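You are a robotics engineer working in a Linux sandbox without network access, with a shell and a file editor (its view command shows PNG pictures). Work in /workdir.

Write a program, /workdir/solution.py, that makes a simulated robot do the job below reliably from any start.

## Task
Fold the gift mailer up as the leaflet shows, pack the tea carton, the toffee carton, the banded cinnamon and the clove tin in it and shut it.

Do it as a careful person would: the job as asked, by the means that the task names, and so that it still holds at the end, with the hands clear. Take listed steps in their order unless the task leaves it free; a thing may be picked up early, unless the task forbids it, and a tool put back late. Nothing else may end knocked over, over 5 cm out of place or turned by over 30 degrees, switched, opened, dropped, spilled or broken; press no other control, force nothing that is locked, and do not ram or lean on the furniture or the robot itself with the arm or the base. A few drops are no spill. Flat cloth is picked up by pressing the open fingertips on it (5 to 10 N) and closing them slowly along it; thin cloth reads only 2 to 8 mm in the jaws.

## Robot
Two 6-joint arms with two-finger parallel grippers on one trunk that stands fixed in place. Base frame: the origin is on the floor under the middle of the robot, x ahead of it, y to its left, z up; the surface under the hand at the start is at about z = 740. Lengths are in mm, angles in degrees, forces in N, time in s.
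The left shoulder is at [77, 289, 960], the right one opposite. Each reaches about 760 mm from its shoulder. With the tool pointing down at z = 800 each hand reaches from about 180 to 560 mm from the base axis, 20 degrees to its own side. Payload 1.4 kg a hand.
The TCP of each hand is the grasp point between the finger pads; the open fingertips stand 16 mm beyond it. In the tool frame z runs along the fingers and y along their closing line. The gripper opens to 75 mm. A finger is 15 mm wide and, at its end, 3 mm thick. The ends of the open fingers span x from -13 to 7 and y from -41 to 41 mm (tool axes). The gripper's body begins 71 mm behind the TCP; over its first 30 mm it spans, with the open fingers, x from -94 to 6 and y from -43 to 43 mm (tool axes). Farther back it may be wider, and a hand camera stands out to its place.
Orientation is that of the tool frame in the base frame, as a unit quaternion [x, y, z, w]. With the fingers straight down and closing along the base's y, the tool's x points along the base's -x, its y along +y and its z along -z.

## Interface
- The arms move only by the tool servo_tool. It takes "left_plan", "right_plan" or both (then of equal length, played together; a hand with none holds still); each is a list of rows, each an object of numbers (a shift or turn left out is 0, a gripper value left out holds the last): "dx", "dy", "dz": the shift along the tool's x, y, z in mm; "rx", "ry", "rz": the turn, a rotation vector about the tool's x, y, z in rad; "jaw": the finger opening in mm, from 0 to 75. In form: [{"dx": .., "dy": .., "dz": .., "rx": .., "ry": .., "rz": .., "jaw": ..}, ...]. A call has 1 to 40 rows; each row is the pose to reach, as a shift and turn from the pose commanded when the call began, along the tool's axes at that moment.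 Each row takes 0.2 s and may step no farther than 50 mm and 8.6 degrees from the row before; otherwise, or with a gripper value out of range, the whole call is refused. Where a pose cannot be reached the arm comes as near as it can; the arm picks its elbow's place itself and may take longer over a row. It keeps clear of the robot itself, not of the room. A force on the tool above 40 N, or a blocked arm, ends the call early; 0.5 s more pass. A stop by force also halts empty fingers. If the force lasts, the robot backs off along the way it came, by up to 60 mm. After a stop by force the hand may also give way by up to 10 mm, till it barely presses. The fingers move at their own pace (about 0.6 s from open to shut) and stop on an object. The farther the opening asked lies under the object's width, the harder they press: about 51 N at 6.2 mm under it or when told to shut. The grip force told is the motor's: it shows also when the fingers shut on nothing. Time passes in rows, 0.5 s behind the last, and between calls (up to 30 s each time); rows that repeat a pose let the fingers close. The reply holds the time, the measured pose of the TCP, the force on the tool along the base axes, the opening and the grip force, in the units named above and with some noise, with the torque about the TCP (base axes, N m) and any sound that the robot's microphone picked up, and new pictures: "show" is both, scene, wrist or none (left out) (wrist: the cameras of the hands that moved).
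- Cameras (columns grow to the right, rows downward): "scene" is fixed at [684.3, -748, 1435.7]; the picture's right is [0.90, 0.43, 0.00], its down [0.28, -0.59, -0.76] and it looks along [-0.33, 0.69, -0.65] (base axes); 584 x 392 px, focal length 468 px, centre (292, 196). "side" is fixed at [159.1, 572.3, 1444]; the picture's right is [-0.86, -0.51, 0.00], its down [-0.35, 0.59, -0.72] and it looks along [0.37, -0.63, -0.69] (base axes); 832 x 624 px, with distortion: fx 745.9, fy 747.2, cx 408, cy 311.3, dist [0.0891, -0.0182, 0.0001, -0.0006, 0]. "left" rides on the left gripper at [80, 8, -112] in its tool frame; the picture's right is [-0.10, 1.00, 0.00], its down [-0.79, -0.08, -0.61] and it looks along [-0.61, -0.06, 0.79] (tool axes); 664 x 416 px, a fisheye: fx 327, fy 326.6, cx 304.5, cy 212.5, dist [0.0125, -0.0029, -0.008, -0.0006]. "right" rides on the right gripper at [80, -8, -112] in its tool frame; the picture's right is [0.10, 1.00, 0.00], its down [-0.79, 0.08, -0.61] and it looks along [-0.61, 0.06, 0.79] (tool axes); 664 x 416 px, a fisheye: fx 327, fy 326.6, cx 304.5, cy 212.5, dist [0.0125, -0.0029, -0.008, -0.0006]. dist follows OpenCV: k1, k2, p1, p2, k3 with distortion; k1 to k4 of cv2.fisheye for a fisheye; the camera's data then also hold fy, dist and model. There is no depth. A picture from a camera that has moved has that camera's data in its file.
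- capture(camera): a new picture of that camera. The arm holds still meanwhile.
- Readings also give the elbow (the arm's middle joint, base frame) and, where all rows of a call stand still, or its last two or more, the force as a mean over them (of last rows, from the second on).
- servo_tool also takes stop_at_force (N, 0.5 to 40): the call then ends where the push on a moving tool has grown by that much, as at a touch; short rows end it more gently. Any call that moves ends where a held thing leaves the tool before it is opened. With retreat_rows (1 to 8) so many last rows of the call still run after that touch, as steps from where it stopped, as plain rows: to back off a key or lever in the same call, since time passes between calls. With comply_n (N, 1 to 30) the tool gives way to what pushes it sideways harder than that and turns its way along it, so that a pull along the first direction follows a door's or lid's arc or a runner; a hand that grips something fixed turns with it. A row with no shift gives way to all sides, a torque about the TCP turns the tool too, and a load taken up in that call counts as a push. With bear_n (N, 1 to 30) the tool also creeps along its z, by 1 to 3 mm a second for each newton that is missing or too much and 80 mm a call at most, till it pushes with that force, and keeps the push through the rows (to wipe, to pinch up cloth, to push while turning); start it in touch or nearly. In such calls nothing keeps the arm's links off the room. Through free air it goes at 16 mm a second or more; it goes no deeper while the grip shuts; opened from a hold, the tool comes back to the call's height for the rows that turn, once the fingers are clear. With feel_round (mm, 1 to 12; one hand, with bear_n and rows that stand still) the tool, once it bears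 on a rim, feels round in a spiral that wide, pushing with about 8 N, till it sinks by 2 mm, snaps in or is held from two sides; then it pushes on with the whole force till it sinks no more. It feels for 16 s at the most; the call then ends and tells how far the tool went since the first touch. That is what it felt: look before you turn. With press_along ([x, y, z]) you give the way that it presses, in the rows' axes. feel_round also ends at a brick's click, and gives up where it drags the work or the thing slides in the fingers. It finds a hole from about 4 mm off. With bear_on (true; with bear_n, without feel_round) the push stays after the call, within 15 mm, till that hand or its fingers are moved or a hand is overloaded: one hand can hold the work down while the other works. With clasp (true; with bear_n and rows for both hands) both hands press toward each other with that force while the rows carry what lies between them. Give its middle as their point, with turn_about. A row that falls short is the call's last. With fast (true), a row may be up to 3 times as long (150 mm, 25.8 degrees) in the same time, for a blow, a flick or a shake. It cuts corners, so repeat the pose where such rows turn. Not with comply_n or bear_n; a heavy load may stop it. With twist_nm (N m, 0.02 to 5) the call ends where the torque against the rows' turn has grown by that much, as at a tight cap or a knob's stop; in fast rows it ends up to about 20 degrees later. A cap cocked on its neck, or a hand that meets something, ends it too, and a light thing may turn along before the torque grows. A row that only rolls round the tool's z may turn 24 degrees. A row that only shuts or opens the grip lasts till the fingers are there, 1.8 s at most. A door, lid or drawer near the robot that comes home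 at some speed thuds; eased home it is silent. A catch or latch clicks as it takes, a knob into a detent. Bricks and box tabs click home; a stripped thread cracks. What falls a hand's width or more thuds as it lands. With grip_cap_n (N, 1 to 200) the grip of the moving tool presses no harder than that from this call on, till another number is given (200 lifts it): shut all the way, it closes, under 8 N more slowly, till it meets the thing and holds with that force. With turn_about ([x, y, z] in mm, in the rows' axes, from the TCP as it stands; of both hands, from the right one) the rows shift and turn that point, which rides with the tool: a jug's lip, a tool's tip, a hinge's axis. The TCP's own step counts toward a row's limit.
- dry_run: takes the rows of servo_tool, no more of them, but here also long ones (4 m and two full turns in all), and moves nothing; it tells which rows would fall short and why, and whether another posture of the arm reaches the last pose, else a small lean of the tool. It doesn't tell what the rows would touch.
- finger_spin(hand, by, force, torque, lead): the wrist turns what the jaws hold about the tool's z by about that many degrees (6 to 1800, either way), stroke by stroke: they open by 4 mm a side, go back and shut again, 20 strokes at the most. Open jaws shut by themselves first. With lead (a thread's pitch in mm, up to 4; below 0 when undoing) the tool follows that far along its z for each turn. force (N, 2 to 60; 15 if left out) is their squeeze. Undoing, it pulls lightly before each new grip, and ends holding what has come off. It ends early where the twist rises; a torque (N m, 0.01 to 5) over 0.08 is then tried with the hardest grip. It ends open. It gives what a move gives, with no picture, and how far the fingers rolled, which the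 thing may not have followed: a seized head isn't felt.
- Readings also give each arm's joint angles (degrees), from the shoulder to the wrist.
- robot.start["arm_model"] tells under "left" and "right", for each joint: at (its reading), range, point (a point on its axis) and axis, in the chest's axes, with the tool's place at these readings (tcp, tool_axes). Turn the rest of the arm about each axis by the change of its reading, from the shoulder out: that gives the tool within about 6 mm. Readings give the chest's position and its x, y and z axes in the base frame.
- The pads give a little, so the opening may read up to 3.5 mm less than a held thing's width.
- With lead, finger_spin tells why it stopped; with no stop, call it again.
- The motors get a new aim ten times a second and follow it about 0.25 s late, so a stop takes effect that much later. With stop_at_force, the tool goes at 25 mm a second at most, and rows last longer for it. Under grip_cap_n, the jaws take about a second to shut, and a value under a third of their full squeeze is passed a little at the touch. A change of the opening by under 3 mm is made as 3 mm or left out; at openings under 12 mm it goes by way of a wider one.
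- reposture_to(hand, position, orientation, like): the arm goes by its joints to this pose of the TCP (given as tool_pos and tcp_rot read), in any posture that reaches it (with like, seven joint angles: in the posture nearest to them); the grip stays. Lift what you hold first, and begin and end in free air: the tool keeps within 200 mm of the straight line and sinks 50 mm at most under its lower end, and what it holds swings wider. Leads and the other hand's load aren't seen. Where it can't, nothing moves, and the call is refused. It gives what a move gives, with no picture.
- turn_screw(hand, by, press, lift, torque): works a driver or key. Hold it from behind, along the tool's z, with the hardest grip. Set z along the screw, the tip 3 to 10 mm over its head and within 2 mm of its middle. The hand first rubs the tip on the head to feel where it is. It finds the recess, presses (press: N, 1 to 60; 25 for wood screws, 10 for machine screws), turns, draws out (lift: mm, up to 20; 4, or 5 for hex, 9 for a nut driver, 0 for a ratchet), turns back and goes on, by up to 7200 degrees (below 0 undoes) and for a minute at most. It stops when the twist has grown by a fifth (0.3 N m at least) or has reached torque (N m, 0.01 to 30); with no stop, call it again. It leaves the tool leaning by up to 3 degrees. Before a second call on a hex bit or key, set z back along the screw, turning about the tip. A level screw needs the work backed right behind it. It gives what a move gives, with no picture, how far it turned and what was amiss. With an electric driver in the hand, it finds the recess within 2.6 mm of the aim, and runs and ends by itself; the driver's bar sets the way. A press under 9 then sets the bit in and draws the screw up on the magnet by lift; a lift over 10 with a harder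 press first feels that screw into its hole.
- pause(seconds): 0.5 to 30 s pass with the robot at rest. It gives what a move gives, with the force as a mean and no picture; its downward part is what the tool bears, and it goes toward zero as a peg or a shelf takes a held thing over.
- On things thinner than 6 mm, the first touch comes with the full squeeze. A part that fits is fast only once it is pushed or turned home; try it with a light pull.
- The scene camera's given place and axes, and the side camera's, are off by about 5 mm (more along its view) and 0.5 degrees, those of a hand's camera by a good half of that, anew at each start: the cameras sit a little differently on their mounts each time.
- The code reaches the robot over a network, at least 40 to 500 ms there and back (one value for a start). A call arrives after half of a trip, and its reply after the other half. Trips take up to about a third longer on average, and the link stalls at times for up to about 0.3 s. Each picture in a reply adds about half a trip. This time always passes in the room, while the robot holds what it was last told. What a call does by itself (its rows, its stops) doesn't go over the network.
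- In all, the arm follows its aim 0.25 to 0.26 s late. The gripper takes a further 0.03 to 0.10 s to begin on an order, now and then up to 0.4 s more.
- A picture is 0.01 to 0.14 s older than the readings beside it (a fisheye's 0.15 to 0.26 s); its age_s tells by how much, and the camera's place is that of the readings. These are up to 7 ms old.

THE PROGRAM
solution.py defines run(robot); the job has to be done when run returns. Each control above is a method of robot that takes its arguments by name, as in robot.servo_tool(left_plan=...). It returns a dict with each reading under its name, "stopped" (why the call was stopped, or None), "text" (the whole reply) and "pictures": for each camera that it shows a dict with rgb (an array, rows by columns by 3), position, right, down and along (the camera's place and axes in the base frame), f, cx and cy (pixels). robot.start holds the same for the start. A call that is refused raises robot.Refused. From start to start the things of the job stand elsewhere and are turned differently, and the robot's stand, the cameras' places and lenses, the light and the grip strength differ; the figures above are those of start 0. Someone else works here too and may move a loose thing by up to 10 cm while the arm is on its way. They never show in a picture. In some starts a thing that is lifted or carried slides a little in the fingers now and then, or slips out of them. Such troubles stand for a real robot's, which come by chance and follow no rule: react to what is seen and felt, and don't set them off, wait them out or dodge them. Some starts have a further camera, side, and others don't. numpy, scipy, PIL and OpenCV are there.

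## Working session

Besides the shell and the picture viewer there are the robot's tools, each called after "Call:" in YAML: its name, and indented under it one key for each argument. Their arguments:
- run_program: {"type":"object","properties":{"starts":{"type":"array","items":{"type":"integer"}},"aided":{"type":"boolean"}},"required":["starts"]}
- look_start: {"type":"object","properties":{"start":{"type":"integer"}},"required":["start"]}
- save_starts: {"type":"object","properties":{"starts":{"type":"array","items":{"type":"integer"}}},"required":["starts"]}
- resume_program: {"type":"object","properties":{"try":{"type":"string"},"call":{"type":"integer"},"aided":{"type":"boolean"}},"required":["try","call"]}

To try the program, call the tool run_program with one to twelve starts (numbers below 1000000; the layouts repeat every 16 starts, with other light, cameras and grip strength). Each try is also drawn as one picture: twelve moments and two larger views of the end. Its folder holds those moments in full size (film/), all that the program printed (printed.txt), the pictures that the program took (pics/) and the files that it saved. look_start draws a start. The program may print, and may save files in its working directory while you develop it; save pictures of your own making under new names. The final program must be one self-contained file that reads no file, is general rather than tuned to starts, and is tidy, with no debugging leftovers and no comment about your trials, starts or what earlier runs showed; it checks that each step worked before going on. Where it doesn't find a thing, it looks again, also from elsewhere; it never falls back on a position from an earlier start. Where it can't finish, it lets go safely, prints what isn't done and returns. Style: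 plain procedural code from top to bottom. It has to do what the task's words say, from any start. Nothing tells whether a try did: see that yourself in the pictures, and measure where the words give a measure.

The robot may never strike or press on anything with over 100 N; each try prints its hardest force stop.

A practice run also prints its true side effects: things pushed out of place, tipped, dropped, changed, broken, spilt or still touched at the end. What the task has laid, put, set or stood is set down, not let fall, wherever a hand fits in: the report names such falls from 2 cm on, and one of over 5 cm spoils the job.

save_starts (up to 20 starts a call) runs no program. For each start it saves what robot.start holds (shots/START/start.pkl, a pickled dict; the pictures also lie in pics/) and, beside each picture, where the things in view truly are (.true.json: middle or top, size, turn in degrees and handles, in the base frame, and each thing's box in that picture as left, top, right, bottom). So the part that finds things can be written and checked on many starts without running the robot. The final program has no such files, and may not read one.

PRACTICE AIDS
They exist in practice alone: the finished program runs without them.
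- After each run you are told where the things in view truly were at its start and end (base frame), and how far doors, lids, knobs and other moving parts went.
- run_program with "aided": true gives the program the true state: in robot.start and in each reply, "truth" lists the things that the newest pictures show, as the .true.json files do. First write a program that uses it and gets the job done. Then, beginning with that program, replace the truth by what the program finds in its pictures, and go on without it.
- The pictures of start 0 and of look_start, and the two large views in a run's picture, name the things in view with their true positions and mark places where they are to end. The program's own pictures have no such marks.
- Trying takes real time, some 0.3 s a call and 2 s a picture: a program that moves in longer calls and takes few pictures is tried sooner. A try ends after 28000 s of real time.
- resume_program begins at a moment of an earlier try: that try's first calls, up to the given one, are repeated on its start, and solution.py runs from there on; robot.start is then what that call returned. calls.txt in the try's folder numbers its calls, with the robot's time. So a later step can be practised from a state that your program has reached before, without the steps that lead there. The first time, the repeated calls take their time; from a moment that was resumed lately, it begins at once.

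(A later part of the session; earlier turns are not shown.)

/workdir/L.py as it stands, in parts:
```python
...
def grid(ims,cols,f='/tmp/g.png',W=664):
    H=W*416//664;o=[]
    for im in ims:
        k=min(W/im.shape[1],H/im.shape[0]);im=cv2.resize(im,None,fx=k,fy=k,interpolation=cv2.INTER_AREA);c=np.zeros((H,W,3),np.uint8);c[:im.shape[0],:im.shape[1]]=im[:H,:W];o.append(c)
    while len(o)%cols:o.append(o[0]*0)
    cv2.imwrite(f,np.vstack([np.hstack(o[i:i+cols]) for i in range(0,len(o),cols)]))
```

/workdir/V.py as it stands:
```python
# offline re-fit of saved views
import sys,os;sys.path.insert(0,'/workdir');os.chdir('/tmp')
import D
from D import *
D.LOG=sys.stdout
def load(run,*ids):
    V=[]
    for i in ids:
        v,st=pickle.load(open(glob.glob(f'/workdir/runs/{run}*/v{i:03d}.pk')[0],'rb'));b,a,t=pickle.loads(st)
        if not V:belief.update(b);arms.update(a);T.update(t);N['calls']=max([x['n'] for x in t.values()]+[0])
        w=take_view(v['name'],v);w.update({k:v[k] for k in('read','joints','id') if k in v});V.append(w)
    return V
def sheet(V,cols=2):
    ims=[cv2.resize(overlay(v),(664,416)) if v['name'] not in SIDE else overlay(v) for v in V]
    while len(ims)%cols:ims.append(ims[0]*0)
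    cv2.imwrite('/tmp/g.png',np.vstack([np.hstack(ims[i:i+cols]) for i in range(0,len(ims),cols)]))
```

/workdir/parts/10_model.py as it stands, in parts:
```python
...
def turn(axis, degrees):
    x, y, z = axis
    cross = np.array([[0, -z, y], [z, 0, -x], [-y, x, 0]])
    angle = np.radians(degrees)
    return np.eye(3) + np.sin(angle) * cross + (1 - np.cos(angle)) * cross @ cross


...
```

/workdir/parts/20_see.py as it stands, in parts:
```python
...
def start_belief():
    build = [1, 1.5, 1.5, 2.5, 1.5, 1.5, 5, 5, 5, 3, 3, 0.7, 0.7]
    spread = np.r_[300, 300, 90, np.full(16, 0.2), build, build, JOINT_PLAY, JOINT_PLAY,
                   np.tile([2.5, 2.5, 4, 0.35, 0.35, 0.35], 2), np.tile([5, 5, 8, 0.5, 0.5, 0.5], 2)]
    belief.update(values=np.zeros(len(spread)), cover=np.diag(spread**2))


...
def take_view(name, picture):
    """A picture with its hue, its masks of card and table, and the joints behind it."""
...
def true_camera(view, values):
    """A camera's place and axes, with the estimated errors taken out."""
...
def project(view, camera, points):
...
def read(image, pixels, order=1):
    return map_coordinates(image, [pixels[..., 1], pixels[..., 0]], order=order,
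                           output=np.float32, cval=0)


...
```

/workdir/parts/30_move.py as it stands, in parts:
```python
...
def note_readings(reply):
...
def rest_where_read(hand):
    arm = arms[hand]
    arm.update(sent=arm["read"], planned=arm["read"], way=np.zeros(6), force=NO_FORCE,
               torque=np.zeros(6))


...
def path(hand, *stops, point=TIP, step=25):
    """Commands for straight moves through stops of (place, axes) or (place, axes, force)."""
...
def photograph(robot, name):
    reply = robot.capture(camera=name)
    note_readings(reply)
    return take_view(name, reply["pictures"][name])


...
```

```bash
cd /workdir; python - <<'E'
import json
t=json.load(open('shots/4/pics/000_scene.true.json')) if False else None
import glob
print(glob.glob('shots/4/pics/*'))
t=json.load(open(glob.glob('shots/4/pics/*scene*.true.json')[0]))
for x in t['things']:
    if not x['name'].startswith('gift mailer '):print(x)
E
```

```text
['shots/4/pics/000_scene.png', 'shots/4/pics/000_left.json', 'shots/4/pics/000_left.png', 'shots/4/pics/000_side.true.json', 'shots/4/pics/000_scene.json', 'shots/4/pics/000_scene.true.json', 'shots/4/pics/000_right.true.json', 'shots/4/pics/000_right.png', 'shots/4/pics/000_left.true.json', 'shots/4/pics/000_side.json', 'shots/4/pics/000_right.json', 'shots/4/pics/000_side.png']
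{'name': 'gift mailer', 'centre': [456.0, -7.0, 741.0], 'size': [206.0, 113.0, 3.0], 'yaw': -88.0, 'tilt': 0, 'foot_top_z': [740.0, 743.0], 'box': [237, 172, 309, 230]}
{'name': 'tea carton', 'centre': [565.0, 373.0, 750.0], 'size': [75.0, 45.0, 20.0], 'yaw': 68.0, 'tilt': 0, 'foot_top_z': [740.0, 760.0], 'box': [260, 110, 276, 128]}
{'name': 'toffee carton', 'centre': [311.0, 275.0, 749.0], 'size': [70.0, 42.0, 18.0], 'yaw': 109.0, 'tilt': 0, 'foot_top_z': [740.0, 758.0], 'box': [178, 139, 204, 160]}
{'name': 'banded cinnamon', 'centre': [339.0, -291.0, 749.0], 'size': [90.0, 28.0, 19.0], 'yaw': 128.0, 'tilt': 0, 'foot_top_z': [740.0, 759.0], 'box': [235, 273, 280, 305]}
{'name': 'clove tin', 'centre': [448.0, -308.0, 749.0], 'size': [48.0, 48.0, 19.0], 'yaw': 89.0, 'tilt': 0, 'foot_top_z': [740.0, 759.0], 'box': [301, 270, 325, 293]}
```

View /workdir/start0/pics/000_side.png

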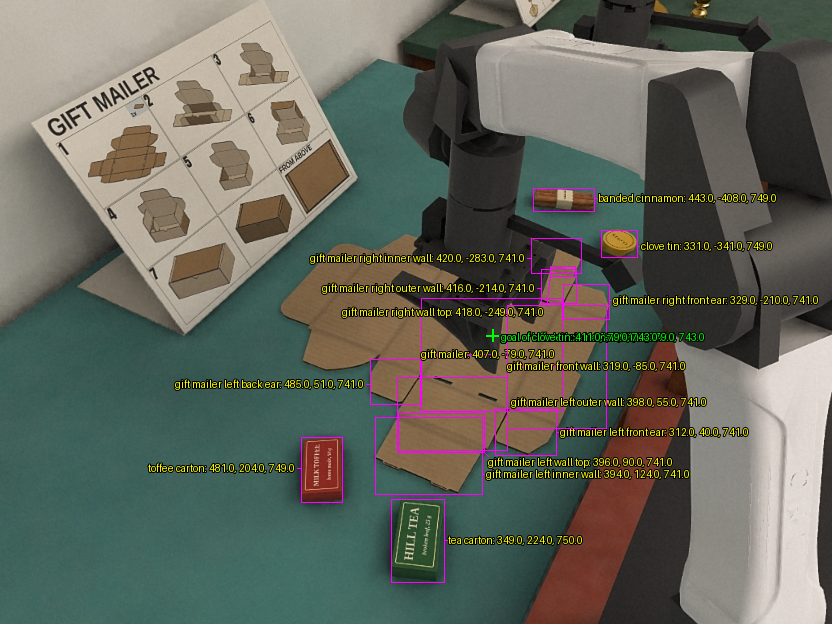

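View /workdir/start0/pics/000_scene.png

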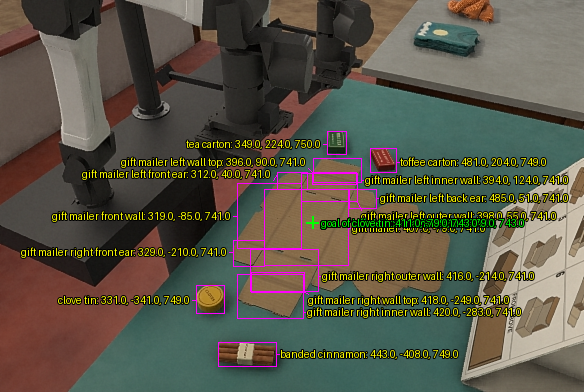

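```bash
cd /workdir && cat > /tmp/col.py <<'E'
import sys;sys.path.insert(0,'/workdir')
from V import *
import json
import matplotlib;matplotlib.use('Agg');import matplotlib.pyplot as plt
fig,ax=plt.subplots(1,2,figsize=(18,9))
C={'tea carton':'g','toffee carton':'r','banded cinnamon':'saddlebrown','clove tin':'gold','gift mailer':'k','table':'c'}
tiles=[]
for s in range(16):
    st=pickle.load(open(f'/workdir/shots/{s}/start.pkl','rb'));start_belief()
    for h in SIDE:arms[h]=dict(jaw=75.)
    note_readings(st)
    for h in SIDE:rest_where_read(h)
    row={}
    for cam,p in st['pictures'].items():
        v=take_view(cam,p);c=true_camera(v,belief['values'])
        for t in json.load(open(f'/workdir/shots/{s}/pics/000_{cam}.true.json'))['things']:
            if t['name'] in C:
                g=np.stack(np.meshgrid(np.linspace(-.3,.3,7),np.linspace(-.25,.25,5),[.5]),-1).reshape(-1,3)*t['size']
                P=g@turn(Z,t['yaw']).T+t['centre'];px=project(v,c,P)
                b=t['box'];px+=np.array([(b[0]+b[2])/2,(b[1]+b[3])/2])-project(v,c,np.array(t['centre'])) if t['name']!='gift mailer' else 0
                H=np.c_[read(v['hue'][...,0],px),read(v['hue'][...,1],px),read(v['light'],px)]
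                m=np.median(H,0);k='o' if cam in SIDE else 'x'
                ax[0].plot(m[0],m[1],k,color=C[t['name']]);ax[1].plot(m[0],m[2],k,color=C[t['name']])
                if t['name']!='gift mailer':
                    cx,cy=(b[0]+b[2])//2,(b[1]+b[3])//2;r=max(b[2]-b[0],b[3]-b[1])//2+8
                    im=cv2.getRectSubPix(p['rgb'],(2*r,2*r),(cx,cy));row[(t['name'],cam in SIDE and 'h' or cam)]=cv2.resize(im,(90,90))
        H=v['hue'][v['table']>0];m=np.median(H,0);ax[0].plot(*m,k,color='c');ax[1].plot(m[0],np.median(v['light'][v['table']>0]),k,color='c')
    tiles.append(np.vstack([row.get((n,c),np.zeros((90,90,3),np.uint8)) for n in list(C)[:4] for c in('scene','side','h')]))
ax[0].grid();ax[1].grid();plt.tight_layout();plt.savefig('/tmp/g.png',dpi=80);cv2.imwrite('/tmp/h.png',np.hstack(tiles)[...,::-1])
E
python /tmp/col.py
```

```text
Traceback (most recent call last):
  File "/tmp/col.py", line 4, in <module>
    import matplotlib;matplotlib.use('Agg');import matplotlib.pyplot as plt
    ^^^^^^^^^^^^^^^^^
ModuleNotFoundError: No module named 'matplotlib'
```

View /tmp/g.png

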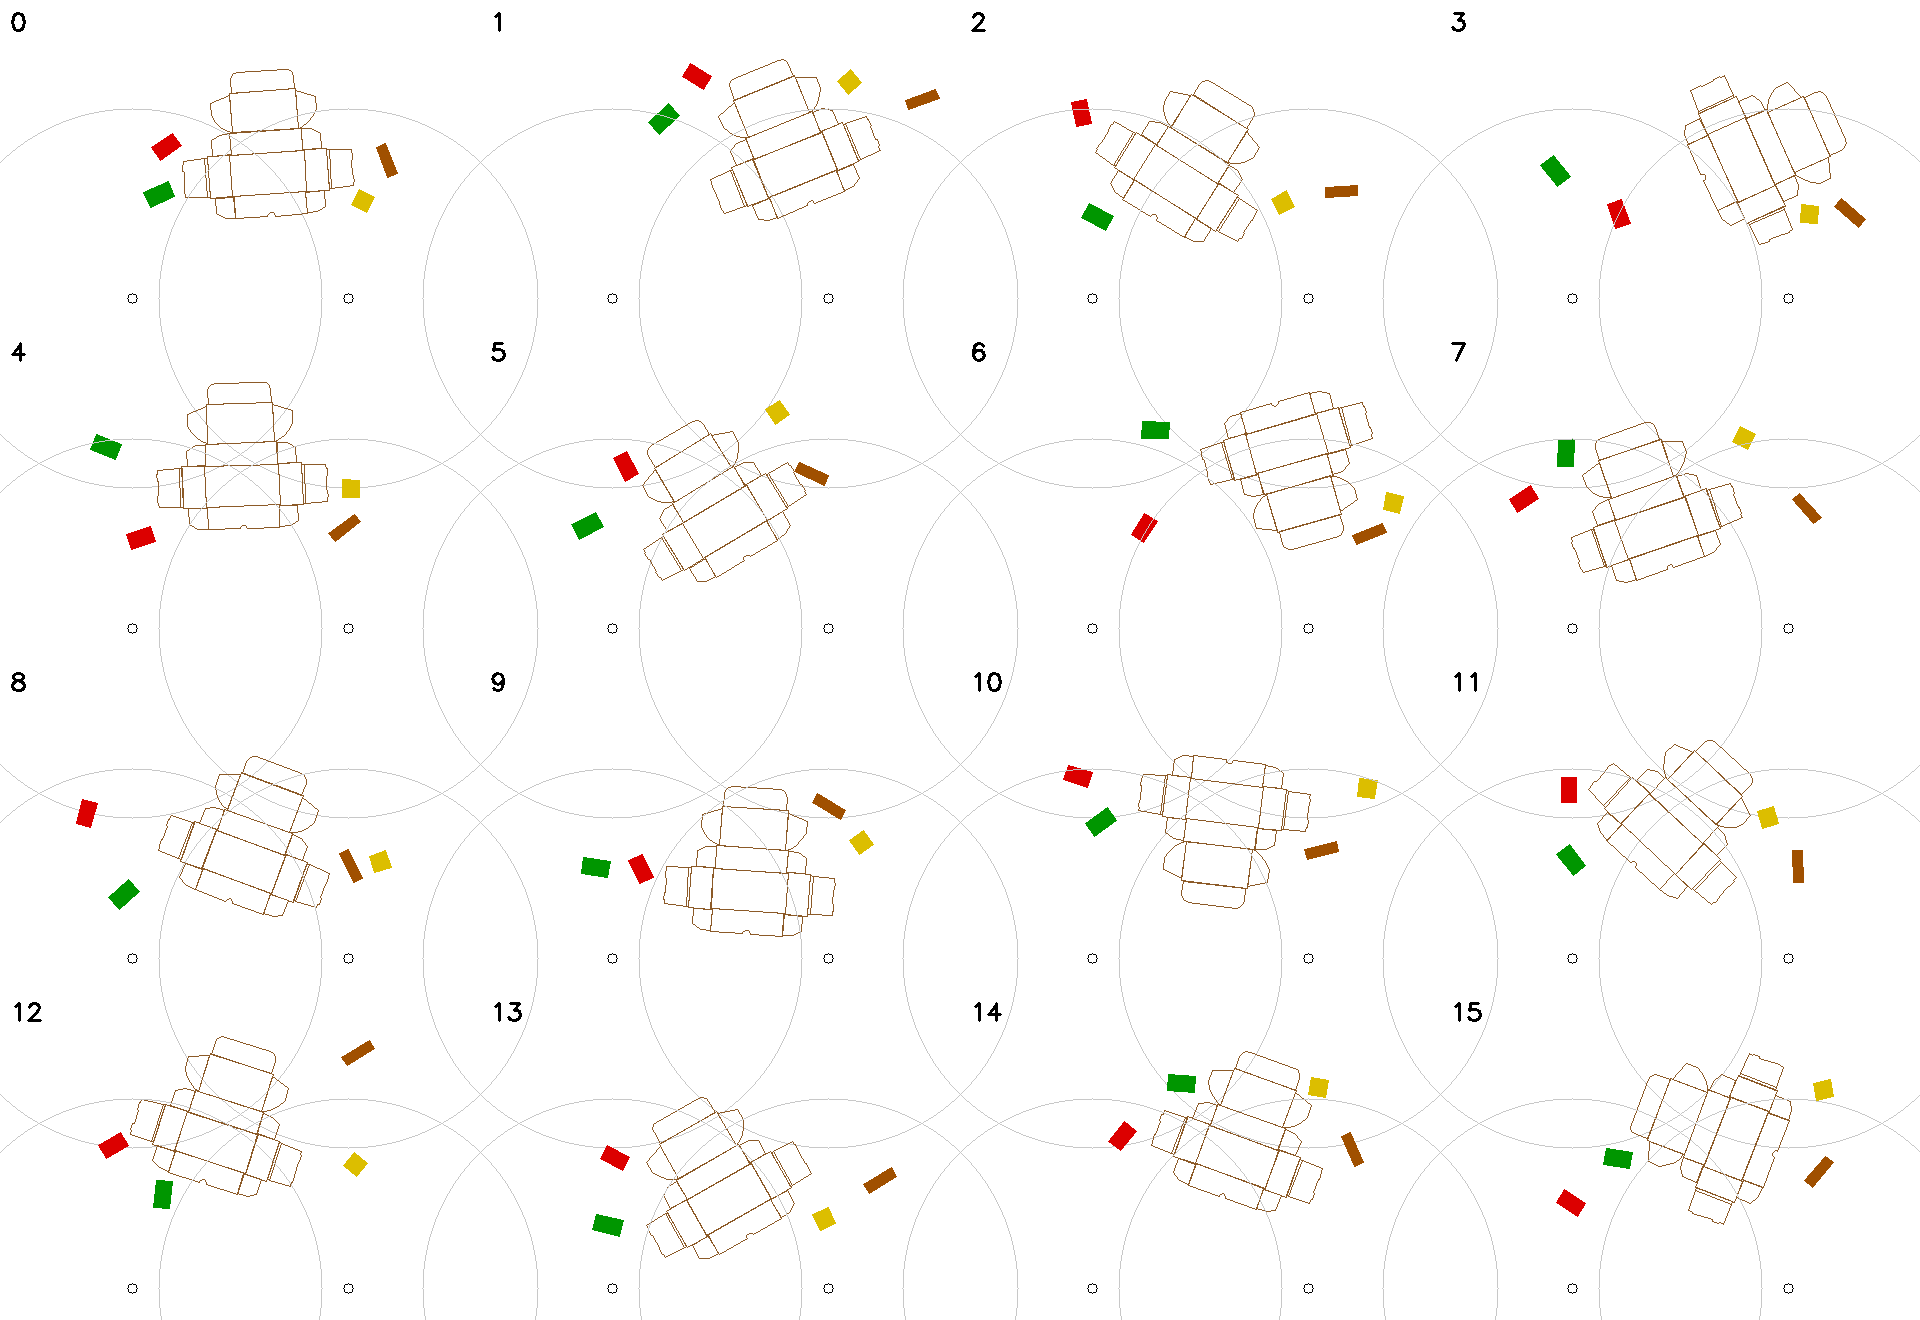

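View /tmp/h.png

```text
The path /tmp/h.png does not exist. Please provide a valid path.
```

```bash
cd /workdir && cat > /tmp/col.py <<'E'
import sys;sys.path.insert(0,'/workdir')
from V import *
import json
C={'tea carton':(0,160,0),'toffee carton':(0,0,255),'banded cinnamon':(20,70,140),'clove tin':(0,200,220),'gift mailer':(0,0,0),'table':(200,200,0)}
plot=np.full((720,720,3),255,np.uint8)
def pt(m):return (int(260+m[0]*900),int(500-m[1]*900))
for g in np.arange(-.3,.6,.1):
    cv2.line(plot,pt((g,-1)),pt((g,1)),(220,220,220));cv2.line(plot,pt((-1,g)),pt((1,g)),(220,220,220));cv2.putText(plot,f'{g:.1f}',pt((g,-.22)),0,.4,0);cv2.putText(plot,f'{g:.1f}',pt((-.28,g)),0,.4,0)
tiles=[];ALL={k:[] for k in C}
for s in range(16):
    st=pickle.load(open(f'/workdir/shots/{s}/start.pkl','rb'));start_belief()
    for h in SIDE:arms[h]=dict(jaw=75.)
    note_readings(st)
    for h in SIDE:rest_where_read(h)
    row={}
    for cam,p in st['pictures'].items():
        v=take_view(cam,p);c=true_camera(v,belief['values'])
        for t in json.load(open(f'/workdir/shots/{s}/pics/000_{cam}.true.json'))['things']:
            if t['name'] in C:
                g=np.stack(np.meshgrid(np.linspace(-.35,.35,9),np.linspace(-.25,.25,5),[.3]),-1).reshape(-1,3)*t['size']
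                P=g@turn(Z,t['yaw']).T+t['centre'];px=project(v,c,P)
                b=t['box'];px+=np.array([(b[0]+b[2])/2,(b[1]+b[3])/2])-project(v,c,np.array(t['centre'])) if t['name']!='gift mailer' else 0
                H=np.c_[read(v['hue'][...,0],px),read(v['hue'][...,1],px),read(v['light'],px)]
                m=np.median(H,0);ALL[t['name']].append(m);cv2.circle(plot,pt(m),3,C[t['name']],-1 if cam in SIDE else 1)
                if t['name']!='gift mailer':
                    cx,cy=(b[0]+b[2])//2,(b[1]+b[3])//2;r=max(b[2]-b[0],b[3]-b[1])//2+8
                    im=cv2.getRectSubPix(p['rgb'],(2*r,2*r),(cx,cy));row[(t['name'],cam in SIDE and 'h' or cam)]=cv2.resize(im,(60,60))
        H=v['hue'][v['table']>0];m=np.median(H,0);cv2.circle(plot,pt(m),3,C['table'],-1 if cam in SIDE else 1);ALL['table'].append(np.r_[m,np.median(v['light'][v['table']>0])])
    tiles.append(np.vstack([row.get((n,c),np.zeros((60,60,3),np.uint8)) for n in list(C)[:4] for c in('scene','side','h')]))
cv2.imwrite('/tmp/g.png',np.hstack([plot,np.hstack(tiles)[...,::-1]]))
np.set_printoptions(precision=3)
for k,a in ALL.items():print(k,np.percentile(a,[10,50,90],axis=0).T.round(3).tolist())
E
python /tmp/col.py
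```

```text
Traceback (most recent call last):
  File "/tmp/col.py", line 22, in <module>
    b=t['box'];px+=np.array([(b[0]+b[2])/2,(b[1]+b[3])/2])-project(v,c,np.array(t['centre'])) if t['name']!='gift mailer' else 0
      ~^^^^^^^
KeyError: 'box'
```

View /tmp/g.png

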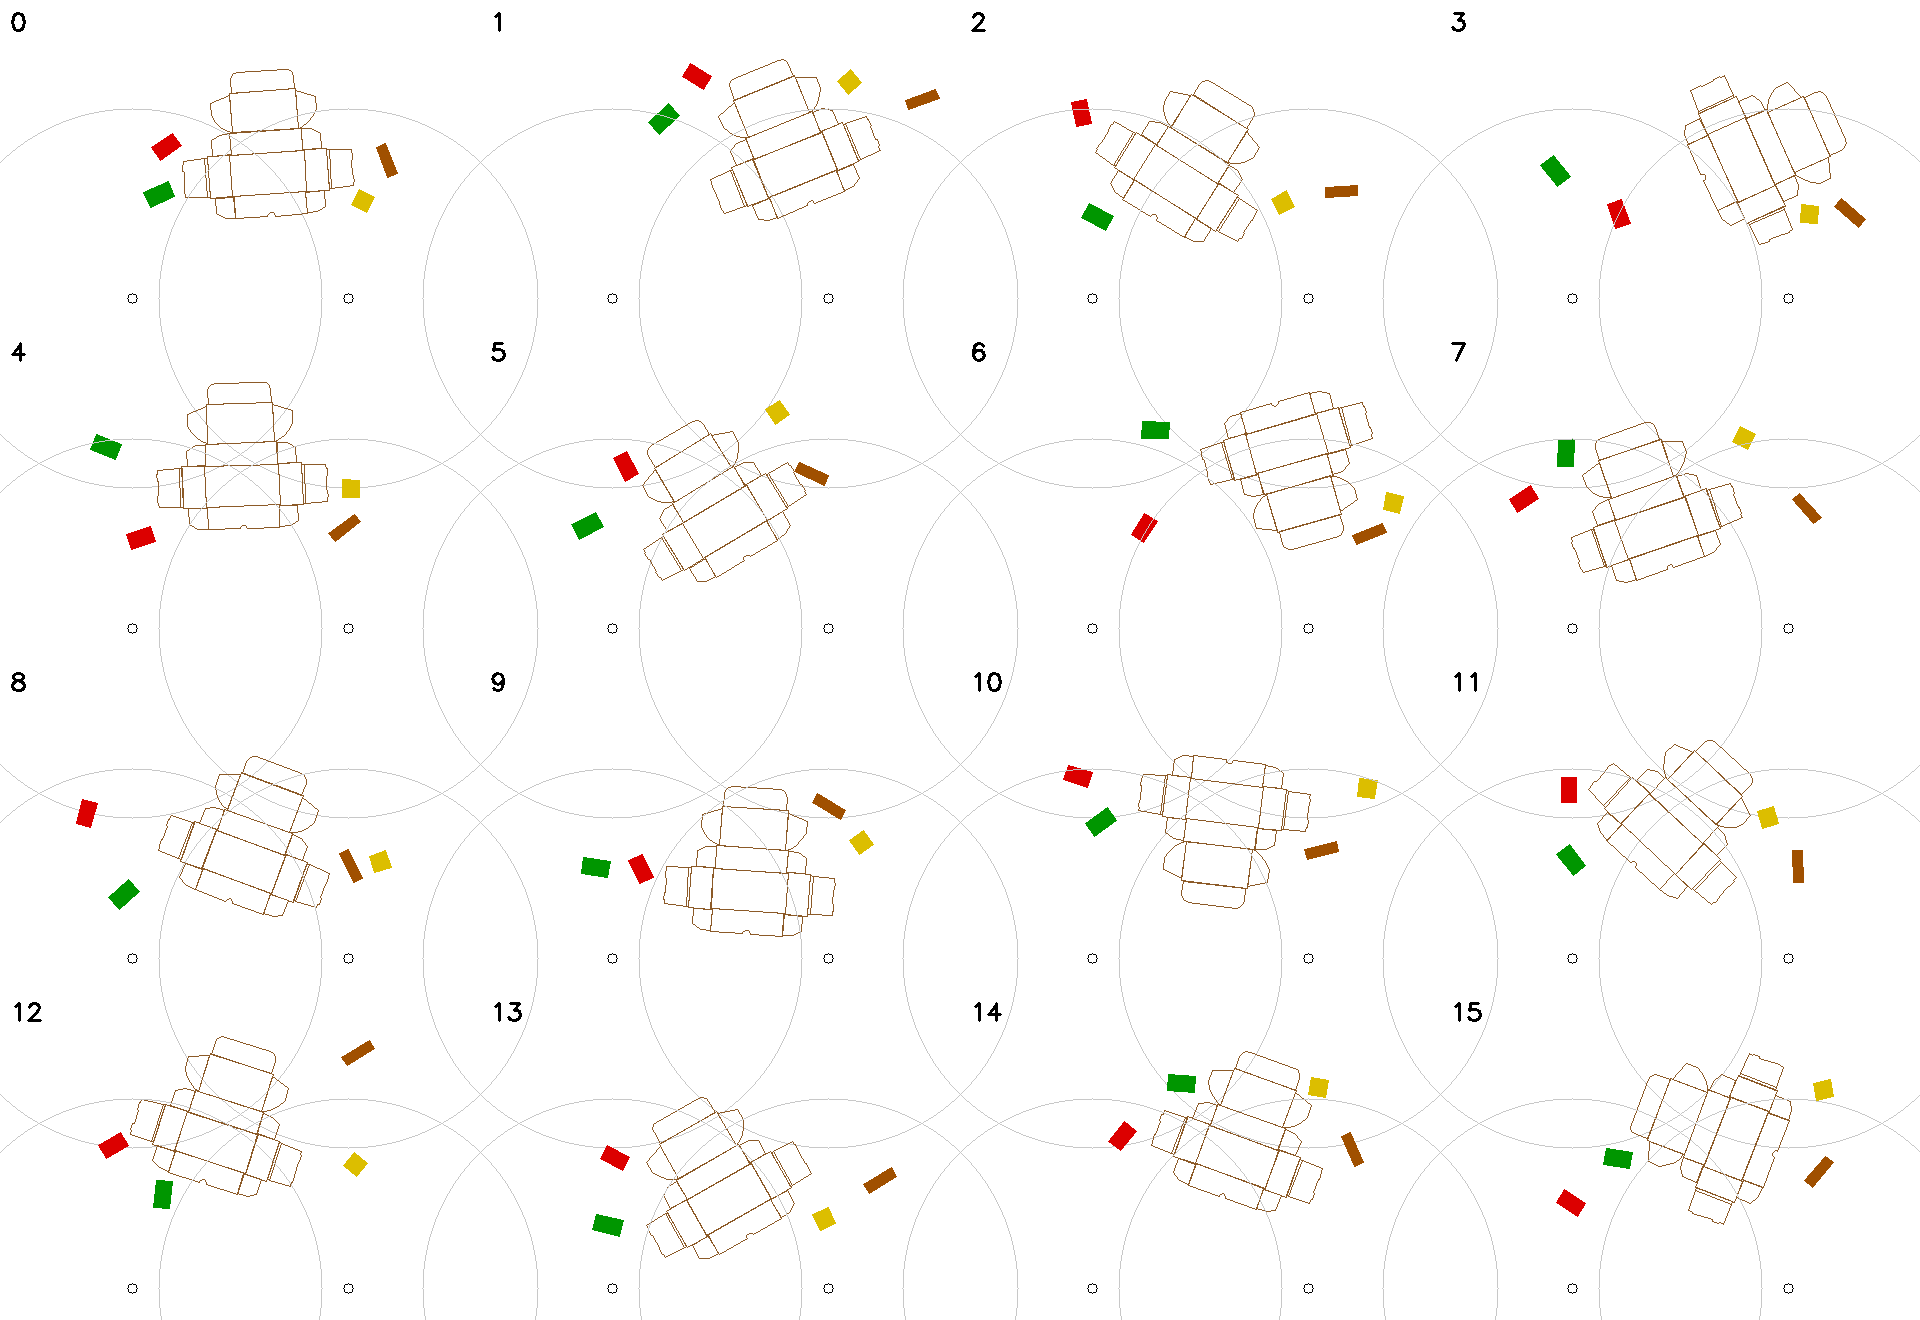

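```bash
cd /workdir && sed -i "s/if t\['name'\] in C:/if t['name'] in C and 'box' in t:/" /tmp/col.py && python /tmp/col.py
```

```text
tea carton [[-0.151, -0.122, -0.07], [0.083, 0.128, 0.153], [189.179, 244.707, 296.565]]
toffee carton [[0.133, 0.291, 0.346], [0.021, 0.031, 0.04], [204.146, 288.497, 338.19]]
banded cinnamon [[0.0, 0.144, 0.171], [0.007, 0.099, 0.114], [154.655, 304.98, 345.972]]
clove tin [[0.026, 0.103, 0.119], [0.084, 0.22, 0.29], [270.373, 405.201, 468.907]]
gift mailer [[0.05, 0.067, 0.083], [0.071, 0.083, 0.097], [277.503, 378.359, 441.273]]
table [[-0.142, -0.135, -0.127], [0.002, 0.014, 0.032], [280.788, 317.402, 361.739]]
```

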